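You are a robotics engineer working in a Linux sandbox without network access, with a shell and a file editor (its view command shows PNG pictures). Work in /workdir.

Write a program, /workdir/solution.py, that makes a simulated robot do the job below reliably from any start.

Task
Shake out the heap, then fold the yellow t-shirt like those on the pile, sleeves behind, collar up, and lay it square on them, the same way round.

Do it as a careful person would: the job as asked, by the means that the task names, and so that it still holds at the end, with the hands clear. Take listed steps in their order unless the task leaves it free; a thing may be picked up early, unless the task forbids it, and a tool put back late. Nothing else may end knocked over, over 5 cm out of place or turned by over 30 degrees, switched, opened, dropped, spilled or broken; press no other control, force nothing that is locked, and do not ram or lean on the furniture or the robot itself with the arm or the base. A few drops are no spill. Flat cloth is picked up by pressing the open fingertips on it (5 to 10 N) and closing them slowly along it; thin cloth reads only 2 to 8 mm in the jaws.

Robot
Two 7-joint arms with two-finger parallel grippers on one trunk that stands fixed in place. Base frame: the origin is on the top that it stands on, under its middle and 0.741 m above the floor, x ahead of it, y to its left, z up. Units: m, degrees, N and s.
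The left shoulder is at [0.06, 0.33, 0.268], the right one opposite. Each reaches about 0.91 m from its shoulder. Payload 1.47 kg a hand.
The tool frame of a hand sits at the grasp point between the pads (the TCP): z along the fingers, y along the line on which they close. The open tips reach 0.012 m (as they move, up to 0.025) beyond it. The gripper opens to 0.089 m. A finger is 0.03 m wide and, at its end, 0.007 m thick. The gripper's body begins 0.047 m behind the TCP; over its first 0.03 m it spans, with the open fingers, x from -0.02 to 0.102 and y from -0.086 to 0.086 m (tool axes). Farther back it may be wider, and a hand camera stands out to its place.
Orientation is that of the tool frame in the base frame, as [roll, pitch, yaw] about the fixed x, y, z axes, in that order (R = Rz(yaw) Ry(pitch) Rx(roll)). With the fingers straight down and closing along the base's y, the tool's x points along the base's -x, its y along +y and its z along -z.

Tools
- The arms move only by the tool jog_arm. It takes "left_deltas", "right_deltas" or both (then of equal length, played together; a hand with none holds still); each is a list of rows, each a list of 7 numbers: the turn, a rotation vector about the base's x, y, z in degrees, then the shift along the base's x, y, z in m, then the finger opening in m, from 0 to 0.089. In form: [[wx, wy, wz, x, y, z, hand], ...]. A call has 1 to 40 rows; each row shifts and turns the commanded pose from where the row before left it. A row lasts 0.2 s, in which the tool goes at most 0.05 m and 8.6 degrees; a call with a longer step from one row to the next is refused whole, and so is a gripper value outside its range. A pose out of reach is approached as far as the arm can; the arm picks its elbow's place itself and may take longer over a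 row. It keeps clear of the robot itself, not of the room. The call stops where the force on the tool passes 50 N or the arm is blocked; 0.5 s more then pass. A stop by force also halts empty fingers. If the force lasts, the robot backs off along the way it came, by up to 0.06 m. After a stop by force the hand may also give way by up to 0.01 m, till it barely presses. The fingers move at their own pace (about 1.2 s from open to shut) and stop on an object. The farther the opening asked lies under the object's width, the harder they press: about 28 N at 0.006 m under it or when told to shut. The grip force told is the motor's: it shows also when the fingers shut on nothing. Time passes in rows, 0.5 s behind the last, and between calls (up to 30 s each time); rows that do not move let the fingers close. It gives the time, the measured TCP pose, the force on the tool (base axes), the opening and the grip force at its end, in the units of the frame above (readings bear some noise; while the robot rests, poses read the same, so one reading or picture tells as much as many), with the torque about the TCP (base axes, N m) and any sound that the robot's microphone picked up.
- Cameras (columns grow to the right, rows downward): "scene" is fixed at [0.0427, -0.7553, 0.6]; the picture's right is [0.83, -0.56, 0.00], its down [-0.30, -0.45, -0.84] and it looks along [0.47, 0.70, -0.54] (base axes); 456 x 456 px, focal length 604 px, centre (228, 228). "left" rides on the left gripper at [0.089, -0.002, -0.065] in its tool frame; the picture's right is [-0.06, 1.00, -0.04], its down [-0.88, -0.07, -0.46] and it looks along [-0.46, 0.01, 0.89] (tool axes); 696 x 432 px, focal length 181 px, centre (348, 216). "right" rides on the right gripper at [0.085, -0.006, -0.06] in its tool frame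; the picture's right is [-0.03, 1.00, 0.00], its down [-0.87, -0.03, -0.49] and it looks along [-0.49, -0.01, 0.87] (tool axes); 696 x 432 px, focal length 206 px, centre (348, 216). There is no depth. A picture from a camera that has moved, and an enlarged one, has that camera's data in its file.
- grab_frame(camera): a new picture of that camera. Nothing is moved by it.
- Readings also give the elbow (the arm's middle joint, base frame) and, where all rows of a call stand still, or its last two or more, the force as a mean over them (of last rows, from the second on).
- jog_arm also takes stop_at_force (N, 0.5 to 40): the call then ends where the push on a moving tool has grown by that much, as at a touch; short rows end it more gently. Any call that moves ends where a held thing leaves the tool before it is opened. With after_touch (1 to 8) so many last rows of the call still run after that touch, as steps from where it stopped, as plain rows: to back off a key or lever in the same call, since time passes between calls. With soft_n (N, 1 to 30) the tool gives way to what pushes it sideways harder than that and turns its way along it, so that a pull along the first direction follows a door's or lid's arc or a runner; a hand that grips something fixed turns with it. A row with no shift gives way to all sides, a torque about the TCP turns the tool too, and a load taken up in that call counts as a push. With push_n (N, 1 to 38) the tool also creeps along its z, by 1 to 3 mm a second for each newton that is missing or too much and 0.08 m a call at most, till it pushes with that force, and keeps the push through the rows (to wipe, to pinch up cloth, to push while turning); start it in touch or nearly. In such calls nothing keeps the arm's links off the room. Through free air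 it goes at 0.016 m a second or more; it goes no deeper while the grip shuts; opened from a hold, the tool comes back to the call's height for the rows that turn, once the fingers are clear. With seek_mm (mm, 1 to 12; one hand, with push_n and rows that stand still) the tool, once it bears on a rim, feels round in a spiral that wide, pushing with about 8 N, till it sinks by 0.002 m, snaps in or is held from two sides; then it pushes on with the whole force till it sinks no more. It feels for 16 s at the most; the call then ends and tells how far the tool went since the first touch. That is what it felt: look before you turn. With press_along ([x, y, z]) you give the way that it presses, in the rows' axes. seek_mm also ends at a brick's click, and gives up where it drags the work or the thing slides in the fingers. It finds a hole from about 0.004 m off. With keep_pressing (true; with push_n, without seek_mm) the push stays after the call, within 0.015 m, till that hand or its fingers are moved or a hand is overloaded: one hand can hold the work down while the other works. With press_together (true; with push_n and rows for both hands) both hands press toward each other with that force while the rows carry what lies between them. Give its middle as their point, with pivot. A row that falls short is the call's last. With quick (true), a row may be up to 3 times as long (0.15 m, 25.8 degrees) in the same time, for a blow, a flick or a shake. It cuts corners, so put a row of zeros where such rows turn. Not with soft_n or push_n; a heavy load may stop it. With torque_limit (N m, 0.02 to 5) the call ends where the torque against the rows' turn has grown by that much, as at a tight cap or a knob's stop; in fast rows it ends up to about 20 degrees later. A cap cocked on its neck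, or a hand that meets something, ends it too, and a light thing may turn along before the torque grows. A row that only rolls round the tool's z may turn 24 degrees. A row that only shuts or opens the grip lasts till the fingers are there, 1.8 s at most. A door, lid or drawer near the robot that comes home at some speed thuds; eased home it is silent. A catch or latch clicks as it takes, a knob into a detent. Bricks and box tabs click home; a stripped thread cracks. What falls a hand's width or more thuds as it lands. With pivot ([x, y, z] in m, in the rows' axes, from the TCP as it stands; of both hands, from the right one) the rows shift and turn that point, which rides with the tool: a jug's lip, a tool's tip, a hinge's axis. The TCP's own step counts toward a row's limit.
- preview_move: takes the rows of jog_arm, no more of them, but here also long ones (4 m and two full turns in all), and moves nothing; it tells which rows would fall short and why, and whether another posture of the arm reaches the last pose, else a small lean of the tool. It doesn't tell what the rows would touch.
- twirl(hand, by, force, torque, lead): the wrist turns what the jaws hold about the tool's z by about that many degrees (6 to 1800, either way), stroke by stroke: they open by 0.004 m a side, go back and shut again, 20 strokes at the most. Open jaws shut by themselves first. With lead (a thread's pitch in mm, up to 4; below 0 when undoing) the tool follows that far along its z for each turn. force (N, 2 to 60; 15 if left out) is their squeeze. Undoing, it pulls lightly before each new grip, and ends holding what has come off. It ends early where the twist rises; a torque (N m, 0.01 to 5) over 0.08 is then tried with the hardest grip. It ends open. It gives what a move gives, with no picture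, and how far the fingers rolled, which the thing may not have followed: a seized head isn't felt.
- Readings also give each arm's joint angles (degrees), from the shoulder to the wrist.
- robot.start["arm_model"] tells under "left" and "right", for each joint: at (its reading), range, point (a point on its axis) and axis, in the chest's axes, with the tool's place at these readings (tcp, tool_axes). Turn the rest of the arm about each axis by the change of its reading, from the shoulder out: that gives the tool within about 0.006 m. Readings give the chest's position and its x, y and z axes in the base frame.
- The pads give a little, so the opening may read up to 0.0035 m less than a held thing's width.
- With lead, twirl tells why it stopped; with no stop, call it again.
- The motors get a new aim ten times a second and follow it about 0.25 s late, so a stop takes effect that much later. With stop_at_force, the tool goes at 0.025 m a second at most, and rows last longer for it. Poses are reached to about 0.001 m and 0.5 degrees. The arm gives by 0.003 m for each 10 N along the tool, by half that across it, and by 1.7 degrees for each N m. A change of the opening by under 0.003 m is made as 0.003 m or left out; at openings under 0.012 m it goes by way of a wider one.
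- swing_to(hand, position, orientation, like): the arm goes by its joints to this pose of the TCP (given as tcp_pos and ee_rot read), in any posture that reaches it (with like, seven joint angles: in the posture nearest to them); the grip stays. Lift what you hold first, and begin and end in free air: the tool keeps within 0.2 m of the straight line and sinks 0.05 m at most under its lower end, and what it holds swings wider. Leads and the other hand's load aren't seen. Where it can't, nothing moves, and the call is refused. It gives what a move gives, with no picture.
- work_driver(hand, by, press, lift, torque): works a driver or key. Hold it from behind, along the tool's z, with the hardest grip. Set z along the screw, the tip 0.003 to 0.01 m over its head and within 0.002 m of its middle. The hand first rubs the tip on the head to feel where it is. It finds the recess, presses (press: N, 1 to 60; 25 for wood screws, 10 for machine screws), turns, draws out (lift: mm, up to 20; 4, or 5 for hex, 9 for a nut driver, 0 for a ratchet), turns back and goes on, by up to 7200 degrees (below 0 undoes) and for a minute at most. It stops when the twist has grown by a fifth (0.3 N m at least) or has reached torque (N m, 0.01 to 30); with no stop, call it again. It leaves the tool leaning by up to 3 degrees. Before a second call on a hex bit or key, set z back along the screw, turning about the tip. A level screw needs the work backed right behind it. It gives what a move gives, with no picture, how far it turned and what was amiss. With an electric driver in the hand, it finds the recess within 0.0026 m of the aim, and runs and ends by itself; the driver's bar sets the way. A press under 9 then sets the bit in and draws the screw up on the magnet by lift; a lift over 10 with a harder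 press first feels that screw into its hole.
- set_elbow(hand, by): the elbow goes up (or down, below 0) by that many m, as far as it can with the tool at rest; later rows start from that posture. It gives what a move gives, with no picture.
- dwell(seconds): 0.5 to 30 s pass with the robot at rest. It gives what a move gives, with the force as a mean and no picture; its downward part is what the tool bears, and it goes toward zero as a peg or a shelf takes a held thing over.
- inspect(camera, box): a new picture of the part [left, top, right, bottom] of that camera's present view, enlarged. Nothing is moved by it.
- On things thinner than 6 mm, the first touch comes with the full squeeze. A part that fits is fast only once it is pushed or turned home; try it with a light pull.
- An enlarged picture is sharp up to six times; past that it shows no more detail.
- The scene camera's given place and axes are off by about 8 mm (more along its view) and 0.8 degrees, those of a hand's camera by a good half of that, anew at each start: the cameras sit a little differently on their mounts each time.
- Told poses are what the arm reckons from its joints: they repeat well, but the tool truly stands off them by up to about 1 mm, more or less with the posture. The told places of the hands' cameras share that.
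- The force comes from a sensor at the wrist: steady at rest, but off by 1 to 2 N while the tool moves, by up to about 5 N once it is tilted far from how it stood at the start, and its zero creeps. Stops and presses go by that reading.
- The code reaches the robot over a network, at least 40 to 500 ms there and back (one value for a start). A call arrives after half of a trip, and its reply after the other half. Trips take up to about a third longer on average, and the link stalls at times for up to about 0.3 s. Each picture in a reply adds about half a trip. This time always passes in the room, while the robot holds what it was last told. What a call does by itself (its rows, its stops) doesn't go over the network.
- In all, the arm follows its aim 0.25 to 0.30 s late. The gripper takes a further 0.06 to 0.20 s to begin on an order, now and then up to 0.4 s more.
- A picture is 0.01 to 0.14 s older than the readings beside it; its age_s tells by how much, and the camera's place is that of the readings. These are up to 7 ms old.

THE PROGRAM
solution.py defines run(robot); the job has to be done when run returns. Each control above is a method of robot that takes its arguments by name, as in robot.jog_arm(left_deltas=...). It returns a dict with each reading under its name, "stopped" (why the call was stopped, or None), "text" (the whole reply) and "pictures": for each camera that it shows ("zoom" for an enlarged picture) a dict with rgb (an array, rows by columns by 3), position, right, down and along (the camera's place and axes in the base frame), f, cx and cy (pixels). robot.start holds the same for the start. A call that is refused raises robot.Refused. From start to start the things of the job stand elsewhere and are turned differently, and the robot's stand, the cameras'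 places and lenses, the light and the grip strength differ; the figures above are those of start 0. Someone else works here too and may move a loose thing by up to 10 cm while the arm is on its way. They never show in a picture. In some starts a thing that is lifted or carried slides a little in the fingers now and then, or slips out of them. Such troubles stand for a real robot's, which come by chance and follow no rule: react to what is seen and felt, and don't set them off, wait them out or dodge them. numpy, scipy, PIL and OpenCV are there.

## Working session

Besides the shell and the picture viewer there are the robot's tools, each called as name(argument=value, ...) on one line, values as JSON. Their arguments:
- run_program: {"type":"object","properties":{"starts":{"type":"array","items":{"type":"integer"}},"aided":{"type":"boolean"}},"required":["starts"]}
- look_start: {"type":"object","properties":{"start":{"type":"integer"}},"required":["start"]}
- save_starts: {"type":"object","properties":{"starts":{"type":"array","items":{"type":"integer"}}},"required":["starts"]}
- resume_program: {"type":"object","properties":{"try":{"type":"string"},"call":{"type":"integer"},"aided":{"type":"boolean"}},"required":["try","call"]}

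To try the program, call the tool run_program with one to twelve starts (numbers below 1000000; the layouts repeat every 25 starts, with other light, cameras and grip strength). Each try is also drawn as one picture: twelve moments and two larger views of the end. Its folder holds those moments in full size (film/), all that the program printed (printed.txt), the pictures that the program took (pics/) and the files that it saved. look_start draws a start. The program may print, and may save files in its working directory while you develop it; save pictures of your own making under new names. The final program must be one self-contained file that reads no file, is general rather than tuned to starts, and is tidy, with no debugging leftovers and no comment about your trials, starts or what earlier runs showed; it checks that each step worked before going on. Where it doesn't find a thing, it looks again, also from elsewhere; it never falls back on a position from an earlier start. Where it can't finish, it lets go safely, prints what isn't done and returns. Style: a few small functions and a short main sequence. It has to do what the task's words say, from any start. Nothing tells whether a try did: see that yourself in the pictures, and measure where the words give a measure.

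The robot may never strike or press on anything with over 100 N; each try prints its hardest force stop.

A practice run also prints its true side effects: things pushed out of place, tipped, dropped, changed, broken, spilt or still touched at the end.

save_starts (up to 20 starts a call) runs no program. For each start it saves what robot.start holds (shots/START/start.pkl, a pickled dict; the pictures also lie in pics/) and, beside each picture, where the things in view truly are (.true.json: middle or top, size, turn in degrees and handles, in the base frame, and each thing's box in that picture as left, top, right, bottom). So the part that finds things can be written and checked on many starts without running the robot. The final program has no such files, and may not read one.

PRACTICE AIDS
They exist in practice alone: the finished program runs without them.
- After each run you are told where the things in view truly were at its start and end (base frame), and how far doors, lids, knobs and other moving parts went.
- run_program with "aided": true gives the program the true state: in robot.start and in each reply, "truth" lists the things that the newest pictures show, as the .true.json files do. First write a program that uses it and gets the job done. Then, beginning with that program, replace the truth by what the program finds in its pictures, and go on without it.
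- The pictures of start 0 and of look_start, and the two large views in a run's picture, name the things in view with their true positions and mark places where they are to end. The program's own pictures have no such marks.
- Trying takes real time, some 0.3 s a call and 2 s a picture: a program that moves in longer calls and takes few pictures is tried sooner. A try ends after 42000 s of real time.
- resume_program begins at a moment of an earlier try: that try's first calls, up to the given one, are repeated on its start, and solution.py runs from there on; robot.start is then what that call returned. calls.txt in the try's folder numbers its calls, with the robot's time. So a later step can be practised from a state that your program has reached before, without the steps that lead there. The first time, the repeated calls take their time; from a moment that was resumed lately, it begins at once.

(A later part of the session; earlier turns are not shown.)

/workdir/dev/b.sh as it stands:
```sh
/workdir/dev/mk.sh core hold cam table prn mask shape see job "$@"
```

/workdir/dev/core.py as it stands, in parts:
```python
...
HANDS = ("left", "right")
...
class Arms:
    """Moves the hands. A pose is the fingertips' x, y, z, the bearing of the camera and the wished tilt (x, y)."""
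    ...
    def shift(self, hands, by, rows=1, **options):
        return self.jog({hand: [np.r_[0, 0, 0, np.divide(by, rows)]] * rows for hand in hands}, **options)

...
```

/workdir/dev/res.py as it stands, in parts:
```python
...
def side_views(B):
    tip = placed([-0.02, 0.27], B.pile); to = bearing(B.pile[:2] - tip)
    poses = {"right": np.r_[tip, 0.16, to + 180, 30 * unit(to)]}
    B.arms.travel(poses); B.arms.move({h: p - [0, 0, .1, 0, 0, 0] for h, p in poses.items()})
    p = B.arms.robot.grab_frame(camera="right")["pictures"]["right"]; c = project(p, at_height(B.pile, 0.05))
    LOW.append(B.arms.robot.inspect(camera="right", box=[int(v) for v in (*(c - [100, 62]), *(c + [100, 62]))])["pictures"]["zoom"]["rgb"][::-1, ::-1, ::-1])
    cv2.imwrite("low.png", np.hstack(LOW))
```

```bash
cd /workdir; cat dev/dbg.py dev/dbg2.py dev/res.py dev/x7.py dev/x9.py dev/mk.sh dev/e.py dev/f.py dev/v.py dev/all.sh
```

```text
import os, pickle, time
START = int(os.getcwd().split("start")[-1].split("_")[0]) if "start" in os.getcwd() else -1
DATA = {}
def log(*a):
    with open("log.txt", "a") as f: print(*a, file=f)
_jog = Arms.jog
def jog(self, rows, **o):
    t = time.time()
    ok = _jog(self, rows, **o)
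    r = self.reading
    log("jog", len(next(iter(rows.values()))), o, "%.0fs t=%.1f" % (time.time() - t, r["t"]), *[(h[0], np.round(self.pose(h), 3).tolist(), r[h + "_wrist_force"], r[h + "_width"], [int(j) for j in r[h + "_joint angles"]]) for h in rows])
    if not ok:
        m = "STOP t=%.1f %s %s" % (r["t"], r["stopped"], [l[:160] for l in r["text"].split("\n") if "reach" in l])
        log(m); print(m)
    return ok
Arms.jog = jog
def keep(name, value):
    DATA[name] = value
    pickle.dump(DATA, open("d.pkl", "wb"))
def note(*a):
    a = [np.round(x, 3).tolist() if isinstance(x, (np.ndarray, np.floating, float)) else x for x in a]
    log("##", *a)
COUNT = [0]
_find_cloth = find_cloth
def find_cloth(pictures, points, height, region):
    t = time.process_time(); c = _find_cloth(pictures, points, height, region)
    name = "c%02d" % COUNT[0]; COUNT[0] += 1
    pickle.dump((pictures, points[[0, 0, -1], [0, -1, 0]], height, region.astype(np.float16), c.astype(np.float32)), open(name + ".pkl", "wb"))
    F = np.r_[points[0, 0], bearing(points[0, -1] - points[0, 0])]
    m = np.zeros(region.shape, bool); ij = np.round(local(c, F) / CELL).astype(int); m[ij[:, 1], ij[:, 0]] = True
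    ims = []
    for p in pictures:
        col, seen = from_above(p, points, height)
        im = np.clip(np.exp(col) - 12, 0, 255).astype(np.uint8)[..., ::-1].copy(); im[~(seen & (region > 0.003))] //= 2; im[grown(m, 1) & ~m] = (255, 0, 0); ims.append(im[::-1])
    cv2.imwrite("v_" + name + ".png", np.hstack(ims)); note(name, len(c) * CELL ** 2, time.process_time() - t)
    return c
def traced(name, show, owner=None):
    f = getattr(owner, name) if owner else globals()[name]
    def g(*a, **k):
        r = f(*a, **k); note(name, *show(r, *a)); return r
    if owner: setattr(owner, name, g)
    else: globals()[name] = g
traced("find_print", lambda r, *a: r)
traced("find_hem", lambda r, c: [r] + ([] if r is None else [side_edges(c, r, [.05, .12, .2]), np.array([edge(c, r, [.2, s], 0, .03)[0] for s in (.075, -.075)])]))
traced("best_place", lambda r, B, o, sign, span, aft: (aft.__name__, r, sign, "room", room(abreast(laying(o[:, 0].max()), r, sign, span))))
traced("mount_errors", lambda r, v: (len(v), *r))
traced("centred", lambda r, c, *a: (r, side_edges(c, r, [.04, .12, .21, .3, .37])))
traced("stretch", lambda r, *a: [r])
traced("pinch", lambda r, A, poses, o: [o, [A.reading[h + "_width"] for h in poses], np.array([A.pose(h)[2] for h in poses])], Arms)
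traced("shirt", lambda r, B, *a: [B.pile, B.z, B.pile_z, keep("bench", {k: v for k, v in vars(B).items() if k not in ("arms",)})], Bench)
_check_pile = check_pile
def check_pile(B):
    got = {}
    pn, cl = B.print_near, B.cloth
    B.print_near = lambda *a: got.setdefault("mark", pn(*a))
    B.cloth = lambda *a: got.setdefault("cells", cl(*a))
    try:
        _check_pile(B)
    finally:
        del B.print_near, B.cloth
        wanted, mark = np.r_[placed(PRINT_ON_PILE, B.pile), B.pile[2]], got["mark"]
        q = local(got["cells"], B.pile)
        print("end t=%.0f" % B.arms.reading["t"], None if mark is None else (np.round(local(mark, wanted), 3).tolist(), float(round(mark[2] - wanted[2], 1))), np.round(q.min(0), 3), np.round(q.max(0), 3), "pile", np.round(B.pile, 3), round(B.z, 4), round(B.pile_z, 4))
        keep("end", (B.close_ups(B.pile, 0.17), B.pile, B.pile_z))
_put_down = put_down
def put_down(arms, bench):
    import sys
    e = sys.exc_info()[1]
    if e is not None:
        print("FAILED t=%.0f" % arms.reading["t"], e); note("FAILED", str(e))
    return _put_down(arms, bench)
LIMIT = 400
_shirt = Bench.shirt
def shirt(self):
    r = _shirt(self)
    if self.arms.reading["t"] > LIMIT: raise Over
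    return r
Bench.shirt = shirt
_run = run
def run(robot):
    try: _run(robot)
    except Over: print("OVER")
def resumed(robot, run, idx):
    arms = Arms(robot); B = Bench.__new__(Bench)
    vars(B).update(pickle.load(open(f"/workdir/runs/{run}/d.pkl", "rb"))["bench"]); B.arms = arms
    return arms, B, pickle.load(open(f"/workdir/runs/{run}/c{idx:02d}.pkl", "rb"))[4].astype(float)
def truth(B):
    T = B.arms.robot.grab_frame(camera="right").get("truth")
    if not T: return
    T = T["things"] if isinstance(T, dict) else T
    s = [t for t in T if "yellow" in t["name"]][0]
    print("true", *[(k, np.round(local(np.array(s[k]), B.pile), 3).tolist()) for k in ("centre", "corners", "own_corners", "neck")], s["top_z"])
def snap(arms, name):
    ims = [arms.robot.inspect(camera=h, box=[148, 110, 548, 360])["pictures"]["zoom"]["rgb"] for h in HANDS]
    cv2.imwrite(name + ".png", np.hstack(ims)[..., ::-1])
import json
def params():
    q = json.load(open("/workdir/dev/queue.json")); json.dump(q[1:], open("/workdir/dev/queue.json", "w")); print(q[0]); return q[0]
SHOTS = []
def scene(arms, point, radius=0.19):
    p = arms.robot.grab_frame(camera="scene")["pictures"]["scene"] if not SHOTS else scene.p
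    scene.p = p
    c = project(p, point); r = min(radius * p["f"] / norm(np.subtract(point, p["position"])), 227); c = np.clip(c, r, 455 - r)
    SHOTS.append(arms.robot.inspect(camera="scene", box=[int(v) for v in (*(c - r), *(c + r))])["pictures"]["zoom"]["rgb"])
    cv2.imwrite("side.png", np.hstack([cv2.resize(s, (380, 380)) for s in SHOTS])[..., ::-1])
LOW = []
def side_views(B):
    tip = placed([-0.02, 0.27], B.pile); to = bearing(B.pile[:2] - tip)
    poses = {"right": np.r_[tip, 0.16, to + 180, 30 * unit(to)]}
    B.arms.travel(poses); B.arms.move({h: p - [0, 0, .1, 0, 0, 0] for h, p in poses.items()})
    p = B.arms.robot.grab_frame(camera="right")["pictures"]["right"]; c = project(p, at_height(B.pile, 0.05))
    LOW.append(B.arms.robot.inspect(camera="right", box=[int(v) for v in (*(c - [100, 62]), *(c + [100, 62]))])["pictures"]["zoom"]["rgb"][::-1, ::-1, ::-1])
    cv2.imwrite("low.png", np.hstack(LOW))
CREASE[:, 1] = {531: (0.08, 0.073), 533: (0.08, 0.073), 538: (0.076, 0.072), 541: (0.076, 0.072), 546: (0.084, 0.07), 548: (0.084, 0.07)}[START]
_p = Arms.pinch
def pinch(self, poses, opening):
    _p(self, poses, opening)
    if opening == 0.07: print([self.reading[h + "_width"] for h in HANDS]); snap(self, "pinch")
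Arms.pinch = pinch
_c = check_pile
def check_pile(B):
    arms = B.arms
    for k in range(2):
        try: _c(B)
        except Failed as e: print(e)
        truth(B); side_views(B)
        if k: return
        for along, across in ((-0.04, 0), (0.03, 0.03), (0.03, -0.03), (-0.04, -0.05), (-0.04, 0.05)):
            pose = np.r_[placed([along, across, B.pile_z + 0.085], B.pile), B.pile[2] + 90, 0, 0]
            if across == 0: arms.travel({"right": pose})
            arms.move({"right": np.array([pose, pose - [0, 0, 0.072, 0, 0, 0]])})
            arms.shift(["right"], [0, 0, 0], 4, push_n=6)
            note("pat", arms.pose("right")[2] - B.pile_z, arms.reading["right_wrist_force"])
            arms.shift(["right"], [0, 0, 0.075], 3)
_p = Arms.pinch
N = [0]
def pinch(self, poses, opening):
    _p(self, poses, opening)
    print([self.reading[h + "_width"] for h in HANDS], end=" ")
    if opening == 0.07: snap(self, "pinch9")
Arms.pinch = pinch
_carry = Arms.carry
def carry(self, ways, step=0.035):
    if len(ways["left"]) == 5:
        _carry(self, part(ways, np.s_[:2]), step); N[0] += 1
        print([self.reading[h + "_width"] for h in HANDS])
        snap(self, "pinch%d" % N[0]); scene(self, (ways["left"][1, :3] + ways["right"][1, :3]) / 2 - [0, 0, .08], 0.24)
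        return _carry(self, part(ways, np.s_[2:]), step)
    _carry(self, ways, step)
Arms.carry = carry
def run(robot):
    exec(params(), globals())
    arms, B, cells = resumed(robot, "041_start%d" % START, 0)
    cells = B.shirt(); hem = centred(cells, find_hem(cells), BODY)
    lay_on_pile(arms, B, fold_sides(arms, B, cells, hem))
    try: check_pile(B)
    except Failed as e: print(e)
    truth(B); side_views(B)
SW = None
_sf = side_fold
def side_fold(frames, side, crease=CREASE):
    if SW is None: return _sf(frames, side, crease)
    return [placed(([along, across, 0] + np.c_[np.zeros(6), sw]) * [1, side, 1], frames) for (along, across, up), sw in zip(crease, SW)]
#!/bin/bash
cd /workdir/dev; cat $(for f in "$@"; do echo $f.py; done) > ../solution.py; python3 -c "import sys; sys.path.insert(0,'/workdir'); import solution"
# end views in the pile frame: e.py out cols size run...
import sys; sys.path.insert(0,'/workdir')
import os,pickle,glob; os.chdir('/tmp')
from solution import *
out,cols,size=sys.argv[1],int(sys.argv[2]),int(sys.argv[3]); ims=[]
for r in sys.argv[4:]:
    d=sorted(glob.glob(f'/workdir/runs/*{r}'))[-1]; D=pickle.load(open(d+'/d.pkl','rb'))
    if 'end' not in D: continue
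    P,pile,z=D['end']
    for p in P:
        c,_=from_above(p,grid(pile,.16,.32/(size-1)),z+.02); im=np.clip(np.exp(c)-12,0,255).astype(np.uint8)[...,::-1].copy()
        for h,col in ((PILE_HALF,(255,0,0)),):
            a=((.16-h)/.32*size).astype(int); cv2.rectangle(im,tuple(a),tuple(size-a),col)
        im=np.ascontiguousarray(np.rot90(im[::-1])); cv2.putText(im,r,(3,14),0,.5,(255,255,255)); ims.append(im)
while len(ims)%cols: ims.append(0*ims[0])
cv2.imwrite(out,np.vstack([np.hstack(ims[i:i+cols]) for i in range(0,len(ims),cols)]))
# f.py size run... : flat, after fold 1, strip (in the hem frame), end
import sys; sys.path.insert(0,'/workdir')
import os,pickle,glob,re; os.chdir('/tmp')
from solution import *
S=int(sys.argv[1]); rows=[]
def view(p,F,z,marks):
    c,_=from_above(p,grid(F,.25,.5/(S-1)),z); im=np.clip(np.exp(c)-12,0,255).astype(np.uint8)[...,::-1]
    im=np.ascontiguousarray(np.rot90(im[::-1]))
    for a in marks: im[::4,int(S/2-a*2*S)]=(255,0,0)
    return im
for r in sys.argv[2:]:
    d=sorted(glob.glob(f'/workdir/runs/*{r}'))[-1]; last=None; looks=[]; F=None
    for l in open(d+'/log.txt'):
        if re.match(r'## c\d\d',l): last=l[3:6]
        if l.startswith('## centred') and F is None: F=np.array(eval(l[11:l.index(']')+1])); F=np.r_[placed([.22,0],F),F[2]]
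        if F is not None and l.startswith('## pinch') and last not in looks: looks.append(last)
    ims=[]
    for k,c in enumerate(looks[:2]+looks[-1:]):
        P,_,z,*_=pickle.load(open(f'{d}/{c}.pkl','rb')); p=min(P,key=lambda p:norm(p['position'][:2]-F[:2]))
        im=view(p,F,z+.008,[-.08,0,.08]); ims.append(im[:,[S//20,S//20,S//4][k]:[-S//20,-S//4,-S//4][k]])
    D=pickle.load(open(d+'/d.pkl','rb'))
    if 'end' in D: P,pile,z=D['end']; ims+=[view(p,pile,z+.03,[-.095,0,.095])[:,S//5:-S//5] for p in P[1:]]
    im=np.hstack(ims); cv2.putText(im,r[-3:],(3,14),0,.5,(255,255,255)); rows.append(im)
W=max(r.shape[1] for r in rows); rows=[np.pad(r,((0,0),(0,W-r.shape[1]),(0,0))) for r in rows]
if len(rows)%2: rows.append(0*rows[0])
cv2.imwrite('/tmp/a.png',np.vstack([np.hstack(rows[i:i+2]) for i in range(0,len(rows),2)]))
# contact sheet of mask overlays: v.py out cols size run:idx,idx ...
import sys,cv2,glob,numpy as np
out,cols,size=sys.argv[1],int(sys.argv[2]),int(sys.argv[3]); ims=[]
for a in sys.argv[4:]:
    r,*rest=a.split(':'); d=sorted(glob.glob(f'/workdir/runs/*{r}'))[-1]
    fs=sorted(glob.glob(d+'/v_c*.png'))
    if rest and rest[0]: fs=[fs[int(k)] for k in rest[0].split(',') if int(k)<len(fs)]
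    sides=rest[1] if len(rest)>1 else 'r'
    for f in fs:
        im=cv2.imread(f); w=im.shape[1]//2
        for s in sides:
            p=cv2.resize(im[:,w:] if s=='r' else im[:,:w],(size,size),interpolation=cv2.INTER_AREA)
            cv2.putText(p,r+' '+f[-6:-4]+s,(3,14),0,.45,(255,255,255),1); ims.append(p)
while len(ims)%cols: ims.append(0*ims[0])
cv2.imwrite(out,np.vstack([np.hstack(ims[i:i+cols]) for i in range(0,len(ims),cols)]))
#!/bin/bash
cd /workdir; d=$(ls -d runs/$1* | tail -1); python3 dev/pp.py $1; mv /tmp/a.png /tmp/p.png; python3 dev/s.py 400 sl $1; mv /tmp/a.png /tmp/s.png; python3 dev/f.py 346 ${d#runs/}
python3 - <<'F'
import cv2,numpy as np
p,s,a=[cv2.imread(f'/tmp/{k}.png') for k in 'psa']; a=a[:,:a.shape[1]//2]; p=cv2.resize(p,(p.shape[1]*520//p.shape[0],520)); a=cv2.resize(a,(a.shape[1]*400//a.shape[0],400)); a=np.pad(a,((0,120),(0,0),(0,0)))
rows=[np.hstack([p,a]),s]; W=max(r.shape[1] for r in rows)
cv2.imwrite('/tmp/a.png',np.vstack([np.pad(r,((0,0),(0,W-r.shape[1]),(0,0))) for r in rows]))
F
grep '## centred' $d/log.txt
```

```bash
cd /workdir; cat > dev/x10.py <<'E'
_p = Arms.pinch
def pinch(self, poses, opening):
    _p(self, poses, opening)
    if opening >= 0.045: print([self.reading[h + "_width"] for h in HANDS], end=" ")
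Arms.pinch = pinch
_c = check_pile
def check_pile(B):
    try: _c(B)
    finally: side_views(B); B.arms.shift(["right"], [0, 0, 0.12], 3)
E
dev/b.sh dbg dbg2 res x10
```

```text
(no output)
```

run_program(starts=[552,557,573,566,553,563])

```text
start 552: the program ran to its end; ended at 203 s after 150 calls; force stops 0; side effects: none; picture: runs/047_start552/film.png
truly, at the start (base frame, m): yellow t-shirt middle [0.257, -0.275, 0.031], its own corners (two of the hem, then the upper outer ends) [[0.229, -0.201, 0.001], [0.258, -0.268, 0.001], [0.178, -0.352, 0.0], [0.314, -0.2, 0.0]], the middle of its top edge [0.261, -0.362, 0.005], 21% lying open; folded t-shirt middle [0.385, 0.188, 0.031], turned 115.0 degrees; folded t-shirt middle [0.384, 0.2, 0.009], turned 113.0 degrees
truly, at the end (base frame, m): yellow t-shirt middle [0.399, 0.194, 0.055], its own corners (two of the hem, then the upper outer ends) [[0.336, 0.088, 0.052], [0.292, 0.194, 0.049], [0.374, 0.143, 0.054], [0.352, 0.231, 0.064]], the middle of its top edge [0.31, 0.136, 0.043], 28% lying open; folded t-shirt middle [0.385, 0.188, 0.031], turned 115.0 degrees; folded t-shirt middle [0.384, 0.2, 0.009], turned 113.0 degrees
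[0.0036, 0.0036] [0.0044, 0.0036] [0.0075, 0.0073] STOP t=186.4 None ['right hand out of reach, approached as far as the arm can: row 6 (row 6: the arm is stretched; short by 0.019 m and 0.0 degrees)']
end t=194 ([-0.002, 0.003], 3.3) [-0.122 -0.105] [0.109 0.107] pile [3.87000e-01 1.86000e-01 2.05516e+02] -0.0008 0.0354

start 557: the program ran to its end; ended at 193 s after 158 calls; force stops 0; side effects: none; picture: runs/047_start557/film.png
truly, at the start (base frame, m): yellow t-shirt middle [0.558, -0.257, 0.025], its own corners (two of the hem, then the upper outer ends) [[0.5, -0.203, -0.005], [0.556, -0.25, -0.005], [0.52, -0.361, -0.005], [0.576, -0.165, -0.005]], the middle of its top edge [0.599, -0.334, -0.001], 21% lying open; folded t-shirt middle [0.323, 0.069, 0.025], turned 153.0 degrees; folded t-shirt middle [0.32, 0.069, 0.004], turned 150.0 degrees
truly, at the end (base frame, m): yellow t-shirt middle [0.328, 0.083, 0.048], its own corners (two of the hem, then the upper outer ends) [[0.354, -0.057, 0.046], [0.222, 0.014, 0.05], [0.321, 0.029, 0.045], [0.276, 0.076, 0.052]], the middle of its top edge [0.287, -0.01, 0.043], 27% lying open; folded t-shirt middle [0.323, 0.069, 0.025], turned 153.0 degrees; folded t-shirt middle [0.32, 0.069, 0.004], turned 150.0 degrees
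[0.0047, 0.0047] [0.0044, 0.0047] [0.0084, 0.0068] STOP t=182.2 None ['right hand out of reach, approached as far as the arm can: row 5 (row 5: the arm is stretched; short by 0.004 m and 0.0 degrees)']
end t=185 ([-0.011, -0.004], 1.3) [-0.126 -0.1  ] [0.106 0.102] pile [3.25000e-01 7.00000e-02 2.42963e+02] -0.0067 0.0277

start 573: the program ran to its end; ended at 256 s after 161 calls; force stops 0; side effects: none; picture: runs/047_start573/film.png
truly, at the start (base frame, m): yellow t-shirt middle [0.58, -0.266, 0.026], its own corners (two of the hem, then the upper outer ends) [[0.521, -0.213, -0.004], [0.578, -0.258, -0.004], [0.546, -0.371, -0.005], [0.595, -0.173, -0.005]], the middle of its top edge [0.624, -0.341, -0.001], 20% lying open; folded t-shirt middle [0.337, 0.098, 0.025], turned 140.0 degrees; folded t-shirt middle [0.331, 0.1, 0.004], turned 137.0 degrees
truly, at the end (base frame, m): yellow t-shirt middle [0.348, 0.11, 0.051], its own corners (two of the hem, then the upper outer ends) [[0.332, 0.001, 0.047], [0.257, 0.08, 0.054], [0.337, 0.066, 0.053], [0.29, 0.1, 0.055]], the middle of its top edge [0.277, 0.026, 0.044], 28% lying open; folded t-shirt middle [0.337, 0.098, 0.025], turned 140.0 degrees; folded t-shirt middle [0.331, 0.1, 0.004], turned 137.0 degrees
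[0.0048, 0.0051] [0.0038, 0.0045] [0.0077, 0.0077] STOP t=236.7 None ['right hand out of reach, approached as far as the arm can: row 6 (row 6: the arm is stretched; short by 0.031 m and 0.0 degrees)']
end t=243 ([-0.002, 0.0], 0.2) [-0.121 -0.098] [0.111 0.109] pile [3.41000e-01 9.80000e-02 2.30817e+02] -0.0054 0.0315

start 566: the program ran to its end; ended at 234 s after 170 calls; force stops 0; side effects: none; picture: runs/047_start566/film.png
truly, at the start (base frame, m): yellow t-shirt middle [0.344, -0.306, 0.03], its own corners (two of the hem, then the upper outer ends) [[0.276, -0.265, 0.0], [0.341, -0.299, 0.0], [0.329, -0.415, -0.001], [0.342, -0.212, -0.001]], the middle of its top edge [0.401, -0.372, 0.004], 21% lying open; folded t-shirt middle [0.167, 0.18, 0.03], turned 142.0 degrees; folded t-shirt middle [0.162, 0.182, 0.008], turned 140.0 degrees
truly, at the end (base frame, m): yellow t-shirt middle [0.173, 0.187, 0.056], its own corners (two of the hem, then the upper outer ends) [[0.151, 0.082, 0.046], [0.065, 0.153, 0.044], [0.144, 0.134, 0.049], [0.133, 0.188, 0.065]], the middle of its top edge [0.122, 0.095, 0.042], 27% lying open; folded t-shirt middle [0.167, 0.18, 0.03], turned 142.0 degrees; folded t-shirt middle [0.162, 0.182, 0.008], turned 140.0 degrees
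[0.004, 0.0043] [0.0049, 0.004] [0.0049, 0.0052] [0.0072, 0.0079] STOP t=217.2 None ['right hand out of reach, approached as far as the arm can: row 6 (row 6: the arm is stretched; short by 0.012 m and 0.0 degrees)']
end t=224 ([0.003, 0.001], 2.9) [-0.12  -0.108] [0.109 0.108] pile [1.69000e-01 1.75000e-01 2.33252e+02] -0.0023 0.0365

start 553: the program ran to its end; ended at 314 s after 198 calls; force stops 0; side effects: none; picture: runs/047_start553/film.png
truly, at the start (base frame, m): yellow t-shirt middle [0.478, -0.181, 0.03], its own corners (two of the hem, then the upper outer ends) [[0.407, -0.146, 0.0], [0.474, -0.174, 0.0], [0.472, -0.291, -0.001], [0.468, -0.087, -0.001]], the middle of its top edge [0.54, -0.242, 0.004], 21% lying open; folded t-shirt middle [0.224, 0.201, 0.03], turned 112.0 degrees; folded t-shirt middle [0.227, 0.208, 0.008], turned 109.0 degrees
truly, at the end (base frame, m): yellow t-shirt middle [0.237, 0.209, 0.055], its own corners (two of the hem, then the upper outer ends) [[0.163, 0.135, 0.047], [0.129, 0.242, 0.05], [0.203, 0.181, 0.056], [0.183, 0.242, 0.066]], the middle of its top edge [0.143, 0.145, 0.042], 28% lying open; folded t-shirt middle [0.225, 0.201, 0.03], turned 112.0 degrees; folded t-shirt middle [0.227, 0.208, 0.008], turned 109.0 degrees
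[0.0043, 0.0043] [0.0035, 0.0043] [0.0067, 0.0073] end t=302 ([-0.001, 0.007], 4.7) [-0.121 -0.1  ] [0.113 0.101] pile [  0.226   0.204 202.095] -0.0012 0.034

start 563: the program ran to its end; ended at 208 s after 149 calls; force stops 0; side effects: none; picture: runs/047_start563/film.png
truly, at the start (base frame, m): yellow t-shirt middle [0.421, -0.149, 0.027], its own corners (two of the hem, then the upper outer ends) [[0.354, -0.107, -0.003], [0.418, -0.142, -0.003], [0.404, -0.258, -0.004], [0.421, -0.055, -0.004]], the middle of its top edge [0.476, -0.216, 0.0], 21% lying open; folded t-shirt middle [0.256, 0.253, 0.026], turned 136.0 degrees; folded t-shirt middle [0.252, 0.255, 0.005], turned 133.0 degrees
truly, at the end (base frame, m): yellow t-shirt middle [0.262, 0.264, 0.05], its own corners (two of the hem, then the upper outer ends) [[0.249, 0.134, 0.042], [0.161, 0.239, 0.048], [0.211, 0.215, 0.047], [0.217, 0.264, 0.055]], the middle of its top edge [0.196, 0.174, 0.038], 30% lying open; folded t-shirt middle [0.256, 0.253, 0.026], turned 136.0 degrees; folded t-shirt middle [0.252, 0.255, 0.005], turned 133.0 degrees
[0.0048, 0.0041] [0.0041, 0.0041] [0.0072, 0.0067] end t=198 ([-0.0, 0.002], 1.8) [-0.124 -0.117] [0.112 0.109] pile [  0.259   0.253 226.707] -0.0049 0.0301
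```

```bash
cd /workdir; python3 dev/e.py /tmp/e.png 6 300 047_start552 047_start557 047_start573 047_start566 047_start553 047_start563; python3 - <<'E'
import cv2,numpy as np
ims=[cv2.resize(cv2.imread(f'/workdir/runs/047_start{s}/low.png'),(600,372)) for s in (552,557,573,566,553,563)]
cv2.imwrite('/tmp/a.png',np.vstack([cv2.imread('/tmp/e.png'),np.hstack(ims[:3]),np.hstack(ims[3:])]))
E
```

```text
(no output)
```

View /tmp/a.png

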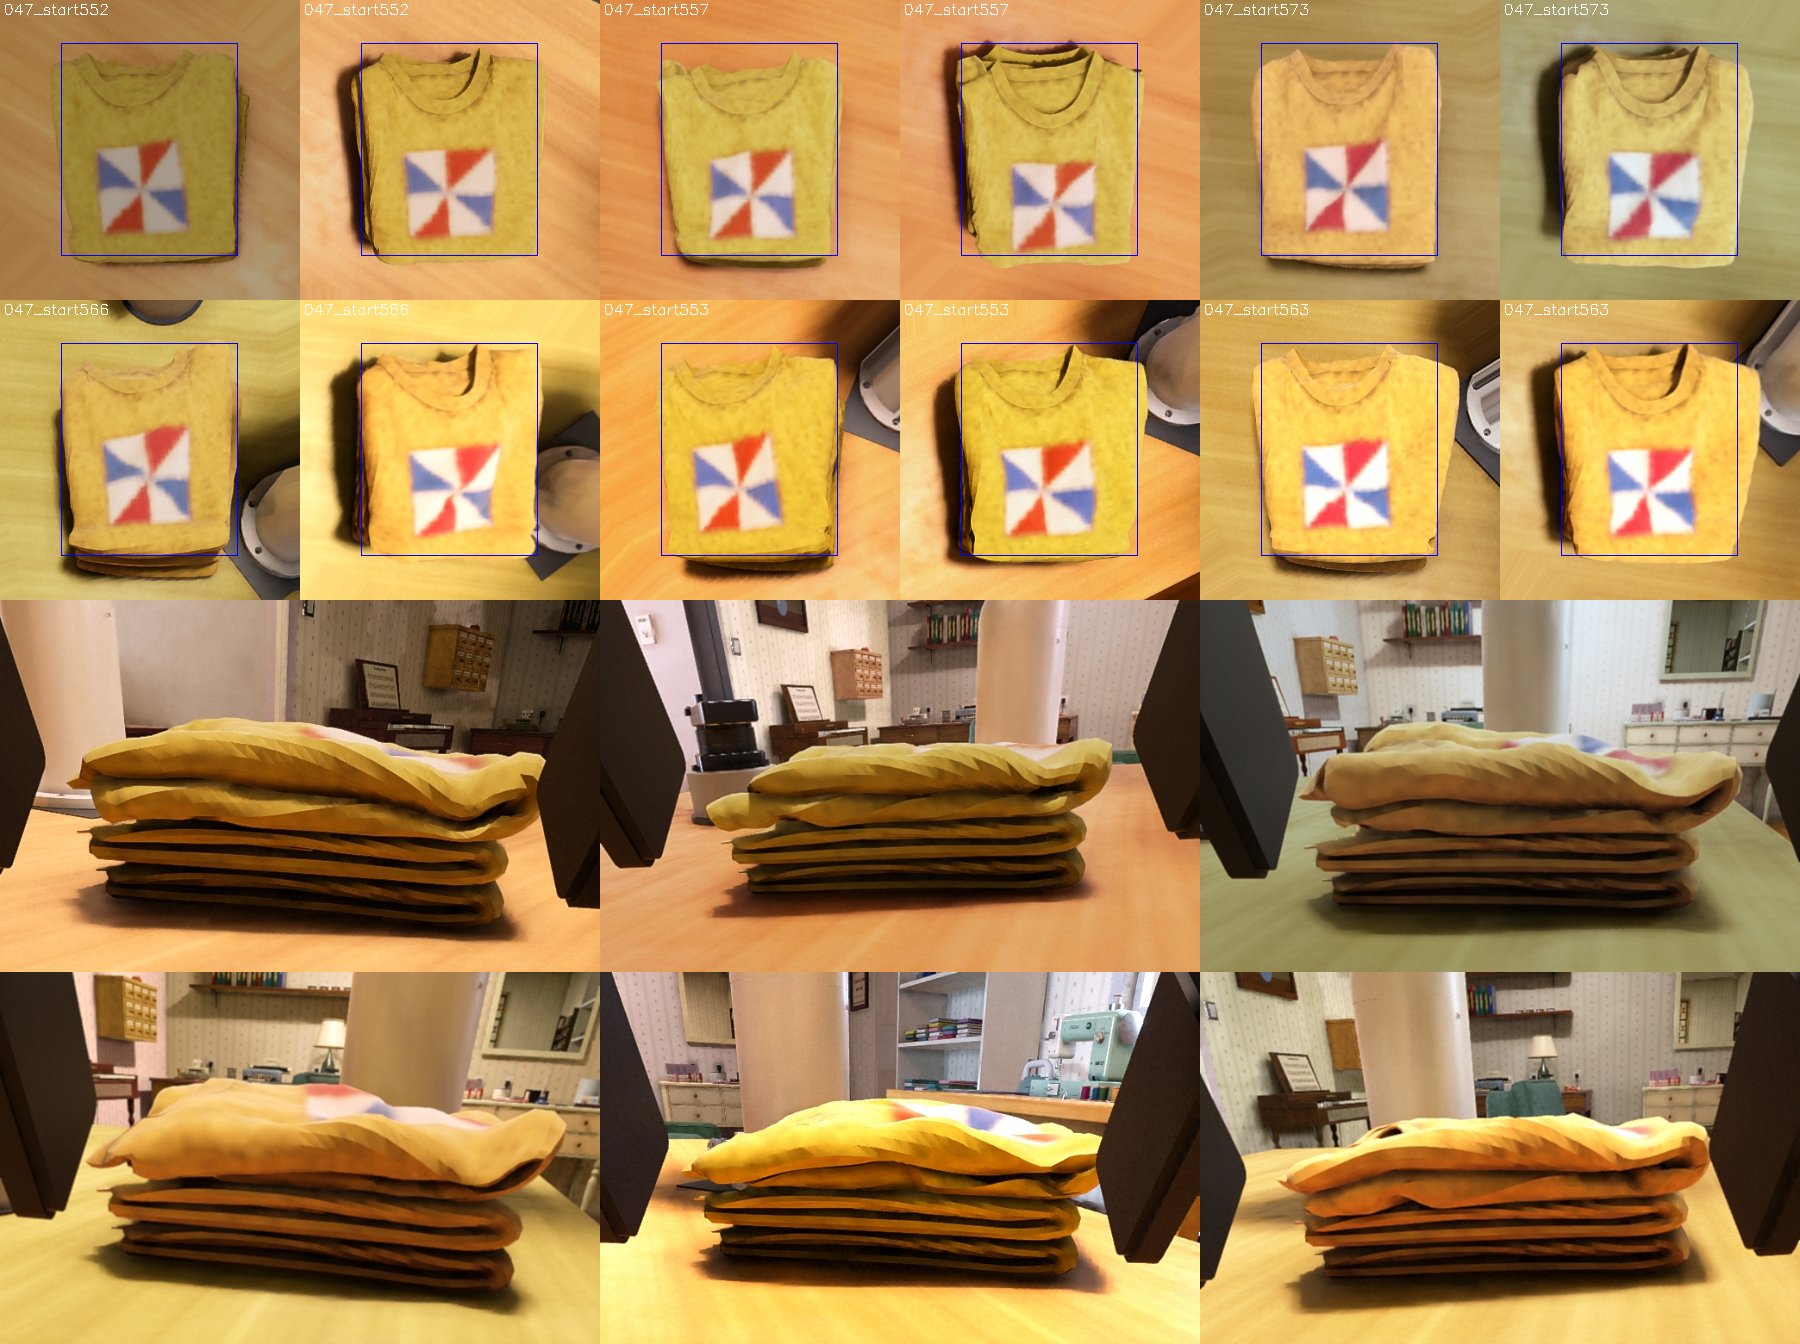

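```bash
cd /workdir; ls runs/047_start552 | head -40; for s in 552 557 573 566 553 563; do echo == $s; grep -E '^## (centred|find_hem|best_place|pinch|FAILED)' runs/047_start$s/log.txt | cut -c1-190; done
```

```text
c00.pkl
c01.pkl
c02.pkl
c03.pkl
c04.pkl
c05.pkl
c06.pkl
c07.pkl
calls.txt
d.pkl
film
film.png
log.txt
low.png
pics
printed.txt
solution.py
v_c00.png
v_c01.png
v_c02.png
v_c03.png
v_c04.png
v_c05.png
v_c06.png
v_c07.png
== 552
## find_hem None
## best_place <lambda> [0.37, -0.275, 90.0] -1 room [0.042, 0.063, 0.146, 0.119]
## pinch 0.04 [0.0068, 0.0031] [0.006, 0.007]
## find_hem [0.39, -0.011, 272.0] [[0.154, 0.157, 0.165], [-0.159, -0.158, -0.168]] [0.274, 0.28]
## best_place to_fold [0.586, -0.153, 172.5] -1 room [0.042, 0.11, 0.188, 0.188]
## pinch 0.032 [0.0047, 0.0029] [0.002, 0.002]
## find_hem [0.586, -0.153, 172.0] [[0.158, 0.161, 0.162], [-0.16, -0.159, -0.157]] [0.422, 0.423]
## centred [0.588, -0.154, 171.785] [[0.158, 0.16, 0.162, 0.199, 0.167], [-0.16, -0.16, -0.156, -0.179, -0.176]]
## pinch 0.045 [0.0036, 0.0036] [0.003, 0.002]
## pinch 0.045 [0.0044, 0.0036] [0.003, 0.002]
## centred [0.581, -0.149, 171.913] [[0.089, 0.087, 0.083, 0.086, 0.087], [-0.087, -0.086, -0.086, -0.086, -0.083]]
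## pinch 0.07 [0.0075, 0.0073] [0.007, 0.004]
== 557
## find_hem None
## best_place <lambda> [0.424, -0.39, 105.0] -1 room [0.073, 0.152, 0.16, 0.156]
## pinch 0.04 [0.0044, 0.0061] [-0.002, -0.003]
## find_hem [0.37, -0.111, 286.0] [[0.156, 0.159, 0.16], [-0.162, -0.159, -0.166]] [0.282, 0.278]
## best_place to_fold [0.618, -0.245, -180.0] -1 room [0.022, 0.079, 0.18, 0.184]
## pinch 0.032 [0.0055, 0.0044] [-0.004, -0.003]
## find_hem [0.609, -0.24, 180.0] [[0.155, 0.157, 0.16], [-0.156, -0.157, -0.16]] [0.408, 0.416]
## centred [0.608, -0.24, 179.531] [[0.155, 0.157, 0.161, 0.191, 0.152], [-0.156, -0.157, -0.159, -0.184, -0.153]]
## pinch 0.045 [0.0047, 0.0047] [-0.003, -0.003]
## pinch 0.045 [0.0044, 0.0047] [-0.003, -0.002]
## centred [0.605, -0.231, 179.157] [[0.09, 0.09, 0.083, 0.082, 0.084], [-0.09, -0.087, -0.086, -0.082, -0.076]]
## pinch 0.07 [0.0084, 0.0068] [-0.0, -0.001]
== 573
## find_hem None
## best_place <lambda> [0.457, -0.354, 112.5] -1 room [0.075, 0.159, 0.177, 0.174]
## pinch 0.04 [0.0048, 0.0061] [0.001, -0.002]
## find_hem [0.319, -0.093, 299.0] [[0.16, 0.164, 0.164], [-0.159, -0.162, -0.166]] [0.305, 0.289]
## best_place to_fold [0.569, -0.429, 135.0] -1 room [0.131, 0.156, 0.164, 0.167]
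## pinch 0.032 [0.0067, 0.0026] [-0.002, -0.002]
## find_hem [0.576, -0.426, 135.0] [[0.16, 0.16, 0.158], [-0.16, -0.162, -0.162]] [0.412, 0.413]
## centred [0.579, -0.427, 135.553] [[0.161, 0.16, 0.158, 0.218, 0.173], [-0.16, -0.162, -0.162, -0.21, -0.171]]
## pinch 0.045 [0.0048, 0.0051] [-0.002, -0.002]
## pinch 0.045 [0.0038, 0.0045] [-0.002, -0.002]
## centred [0.585, -0.417, 135.996] [[0.088, 0.092, 0.09, 0.086, 0.083], [-0.087, -0.089, -0.09, -0.089, -0.081]]
## pinch 0.07 [0.0077, 0.0077] [0.002, 0.001]
== 566
## find_hem None
## best_place <lambda> [0.476, -0.274, 127.5] -1 room [0.062, 0.152, 0.199, 0.201]
## pinch 0.04 [0.0068, 0.0052] [0.004, 0.002]
## find_hem [0.328, -0.069, 309.0] [[0.159, 0.159, 0.161], [-0.156, -0.145, -0.195]] [0.266, 0.259]
## best_place to_fold [0.603, -0.182, 142.5] -1 room [0.032, 0.108, 0.185, 0.187]
## pinch 0.032 [0.0036, 0.0032] [0.001, 0.001]
## find_hem [0.6, -0.177, 142.0] [[0.156, 0.159, 0.157], [-0.158, -0.156, -0.156]] [0.401, 0.409]
## centred [0.599, -0.178, 141.213] [[0.153, 0.159, 0.158, 0.208, 0.147], [-0.159, -0.156, -0.155, -0.181, -0.149]]
## pinch 0.045 [0.004, 0.0043] [0.002, 0.002]
## pinch 0.045 [0.0049, 0.004] [0.001, 0.002]
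## pinch 0.045 [0.0049, 0.0052] [0.004, 0.003]
## centred [0.597, -0.186, 140.191] [[0.082, 0.086, 0.08, 0.076, 0.073], [-0.087, -0.083, -0.078, -0.076, -0.074]]
## pinch 0.07 [0.0072, 0.0079] [0.004, 0.004]
== 553
## find_hem None
## best_place <lambda> [0.435, -0.214, 97.5] -1 room [0.051, 0.074, 0.185, 0.183]
## pinch 0.04 [0.0073, 0.0059] [0.004, 0.002]
## find_hem [0.424, 0.06, 280.0] [[0.156, 0.151, 0.16], [-0.145, -0.153, -0.19]] [0.268, 0.264]
## best_place to_fold [0.618, -0.212, 142.5] -1 room [0.051, 0.131, 0.187, 0.187]
## pinch 0.032 [0.0043, 0.0019] [0.002, 0.001]
## find_hem [0.623, -0.195, 144.0] [[0.156, 0.154, 0.151], [-0.149, -0.156, -0.16]] [0.416, 0.426]
## best_place to_fold [0.618, -0.212, 142.5] -1 room [0.051, 0.131, 0.187, 0.187]
## pinch 0.032 [0.0024, 0.0019] [0.003, 0.002]
## find_hem [0.616, -0.207, 143.0] [[0.156, 0.156, 0.156], [-0.151, -0.158, -0.161]] [0.418, 0.425]
## best_place to_fold [0.618, -0.212, 142.5] -1 room [0.051, 0.131, 0.187, 0.187]
## pinch 0.032 [0.0032, 0.0024] [0.004, 0.002]
## find_hem [0.615, -0.201, 143.0] [[0.155, 0.156, 0.159], [-0.154, -0.159, -0.16]] [0.418, 0.423]
## centred [0.615, -0.203, 141.875] [[0.153, 0.157, 0.161, 0.19, 0.169], [-0.155, -0.158, -0.157, -0.172, -0.172]]
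## pinch 0.045 [0.0043, 0.0043] [0.002, 0.002]
## pinch 0.045 [0.0035, 0.0043] [0.002, 0.002]
## centred [0.617, -0.19, 141.663] [[0.082, 0.082, 0.082, 0.078, 0.079], [-0.08, -0.082, -0.085, -0.079, -0.076]]
## pinch 0.07 [0.0067, 0.0073] [0.004, 0.004]
== 563
## find_hem None
## best_place <lambda> [0.454, -0.195, 105.0] -1 room [0.043, 0.072, 0.196, 0.208]
## pinch 0.04 [0.0043, 0.0048] [0.001, -0.002]
## find_hem [0.41, 0.059, 287.0] [[0.15, 0.154, 0.173], [-0.159, -0.161, -0.178]] [0.261, 0.269]
## best_place to_fold [0.633, 0.067, -142.5] -1 room [0.035, 0.093, 0.172, 0.173]
## pinch 0.032 [0.0036, 0.0043] [-0.002, -0.001]
## find_hem [0.637, 0.07, 218.0] [[0.157, 0.16, 0.161], [-0.16, -0.158, -0.159]] [0.414, 0.424]
## centred [0.642, 0.071, 216.773] [[0.155, 0.16, 0.164, 0.196, 0.169], [-0.158, -0.159, -0.157, -0.194, -0.169]]
## pinch 0.045 [0.0048, 0.0041] [-0.001, -0.002]
## pinch 0.045 [0.0041, 0.0041] [-0.001, -0.002]
## centred [0.636, 0.069, 216.159] [[0.085, 0.088, 0.086, 0.083, 0.084], [-0.085, -0.086, -0.087, -0.087, -0.081]]
## pinch 0.07 [0.0072, 0.0067] [0.002, 0.002]
```

```bash
cd /workdir; python3 dev/f.py 340 047_start552 047_start557 047_start573 047_start566 047_start553 047_start563
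```

```text
(no output)
```

View /tmp/a.png

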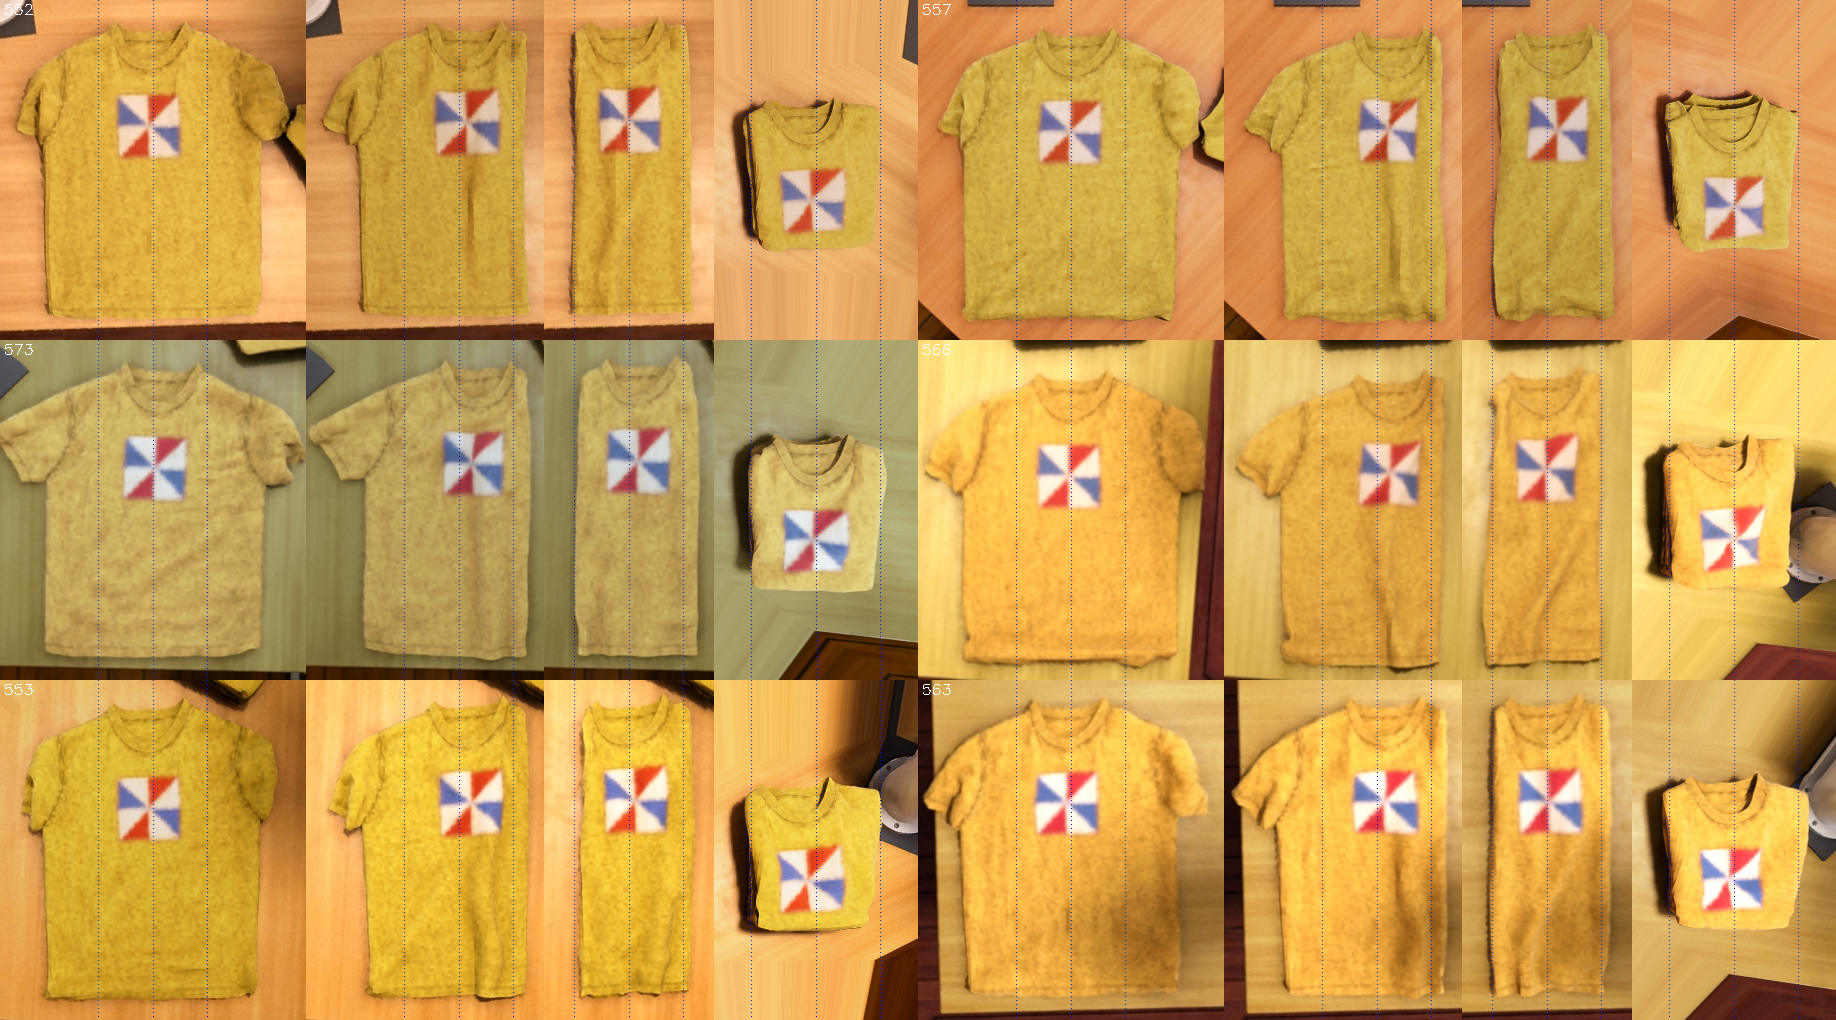

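```bash
cd /workdir; f=$(ls runs/045*/pics/*.true.json | tail -1); cat $f | head -c 2500; echo; cat runs/045*/printed.txt; for s in 531 533 538 541 546 548; do cat runs/041_start$s/printed.txt | grep -E '^(true|end)' | head -2 | cut -c1-420; done
```

```text
[0.0041, 0.0036] [0.0041, 0.0036]
[0.0041, 0.0043] [0.0041, 0.0041]
[0.0077, 0.0072] STOP t=197.4 None ['right hand out of reach, approached as far as the arm can: row 6 (row 6: the arm is stretched; short by 0.024 m and 0.0 degrees)']
end t=203 ([0.0, 0.0], -1.5) [-0.12  -0.103] [0.11  0.104] pile [1.66000e-01 1.80000e-01 2.32813e+02] -0.0018 0.0359
true ('centre', [-0.014, -0.004]) ('corners', [[0.09, -0.09], [0.092, 0.086], [-0.107, 0.083], [-0.107, -0.087]]) ('own_corners', [[0.087, 0.056], [0.085, -0.079], [0.011, -0.003], [0.005, -0.049]]) ('neck', [0.096, 0.002]) 0.079
end t=179 ([-0.007, -0.011], 0.3) [-0.122 -0.103] [0.109 0.101] pile [4.39000e-01 1.11000e-01 1.53797e+02] -0.0085 0.0307
true ('centre', [-0.012, -0.002]) ('corners', [[0.086, 0.09], [-0.116, 0.081], [-0.102, -0.087], [0.093, -0.081]]) ('own_corners', [[0.088, 0.048], [0.094, -0.06], [0.033, 0.014], [0.04, -0.029]]) ('neck', [0.093, -0.015]) 0.077
end t=198 ([-0.004, -0.006], 0.5) [-0.123 -0.1  ] [0.111 0.101] pile [2.78000e-01 6.20000e-02 2.01137e+02] -0.0069 0.0298
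true ('centre', [-0.016, -0.003]) ('corners', [[0.076, 0.101], [-0.11, 0.083], [-0.106, -0.092], [0.098, -0.076]]) ('own_corners', [[0.081, 0.059], [0.068, -0.041], [0.003, -0.019], [0.025, -0.029]]) ('neck', [0.092, -0.003]) 0.077
end t=257 ([0.002, -0.005], 2.5) [-0.12  -0.094] [0.113 0.102] pile [  0.259   0.252 226.225] -0.0048 0.0286
true ('centre', [-0.008, -0.005]) ('corners', [[0.094, -0.097], [0.084, 0.092], [-0.114, 0.071], [-0.103, -0.085]]) ('own_corners', [[0.083, 0.049], [0.09, -0.051], [0.044, 0.041], [0.019, -0.052]]) ('neck', [0.101, 0.001]) 0.071
end t=191 ([0.004, -0.023], -1.4) [-0.116 -0.121] [0.114 0.101] pile [1.67000e-01 1.80000e-01 2.32928e+02] -0.0018 0.0359
true ('centre', [-0.004, -0.012]) ('corners', [[0.08, -0.125], [0.079, 0.089], [-0.104, 0.08], [-0.1, -0.083]]) ('own_corners', [[0.057, 0.03], [0.081, -0.056], [0.041, -0.023], [0.048, -0.007]]) ('neck', [0.103, -0.014]) 0.096
end t=188 ([0.006, -0.01], -0.5) [-0.119 -0.099] [0.118 0.105] pile [2.61000e-01 8.10000e-02 2.30358e+02] -0.0023 0.0334
true ('centre', [-0.005, -0.001]) ('corners', [[0.102, -0.089], [0.085, 0.103], [-0.101, 0.084], [-0.107, -0.08]]) ('own_corners', [[0.086, 0.061], [0.083, -0.055], [0.03, 0.036], [0.05, -0.028]]) ('neck', [0.106, -0.012]) 0.074
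end t=235 ([0.0, -0.026], -5.8) [-0.123 -0.096] [0.102 0.101] pile [3.38000e-01 9.70000e-02 2.30857e+02] -0.0063 0.0302
true ('centre', [-0.011, -0.005]) ('corners', [[0.108, -0.079], [0.076, 0.098], [-0.107, 0.069], [-0.109, -0.083]]) ('own_corners', [[0.082, 0.081], [0.07, -0.021], [0.041, -0.008], [0.027, -0.03]]) ('neck', [0.078, -0.039]) 0.085ls: cannot access 'runs/045*/pics/*.true.json': No such file or directory
```

```bash
cd /workdir; f=$(ls shots/*/pics/*scene*.true.json | head -1); echo $f; cat $f | tr -d ' \n' | head -c 2500; echo; tail -5 runs/047_start563/calls.txt
```

```text
shots/0/pics/000_scene.true.json
{"time_s":0.0,"things":[{"name":"yellowt-shirt","centre":[0.414,-0.262,0.031],"corners":[[0.368,-0.381,0.007],[0.456,-0.362,0.0],[0.43,-0.141,0.002],[0.375,-0.156,0.002]],"top_z":0.11,"own_corners":[[0.353,-0.211,0.0],[0.411,-0.255,0.0],[0.382,-0.368,0.0],[0.426,-0.169,0.0]],"lies_open":0.2,"neck":[0.459,-0.336,0.004],"box":[180,275,322,423]},{"name":"foldedt-shirt","centre":[0.213,0.15,0.03],"size":[0.189,0.229,0.021],"yaw":113.0,"tilt":0,"foot_top_z":[0.02,0.04],"box":[48,210,90,248]},{"name":"foldedt-shirt","centre":[0.212,0.159,0.009],"size":[0.189,0.229,0.021],"yaw":110.0,"tilt":0,"foot_top_z":[-0.004,0.021],"box":[67,236,91,256]}]}
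145 203.8 s swing_to
146 205.4 s jog_arm
147 205.6 s grab_frame
148 205.8 s inspect
149 208.0 s jog_arm
```

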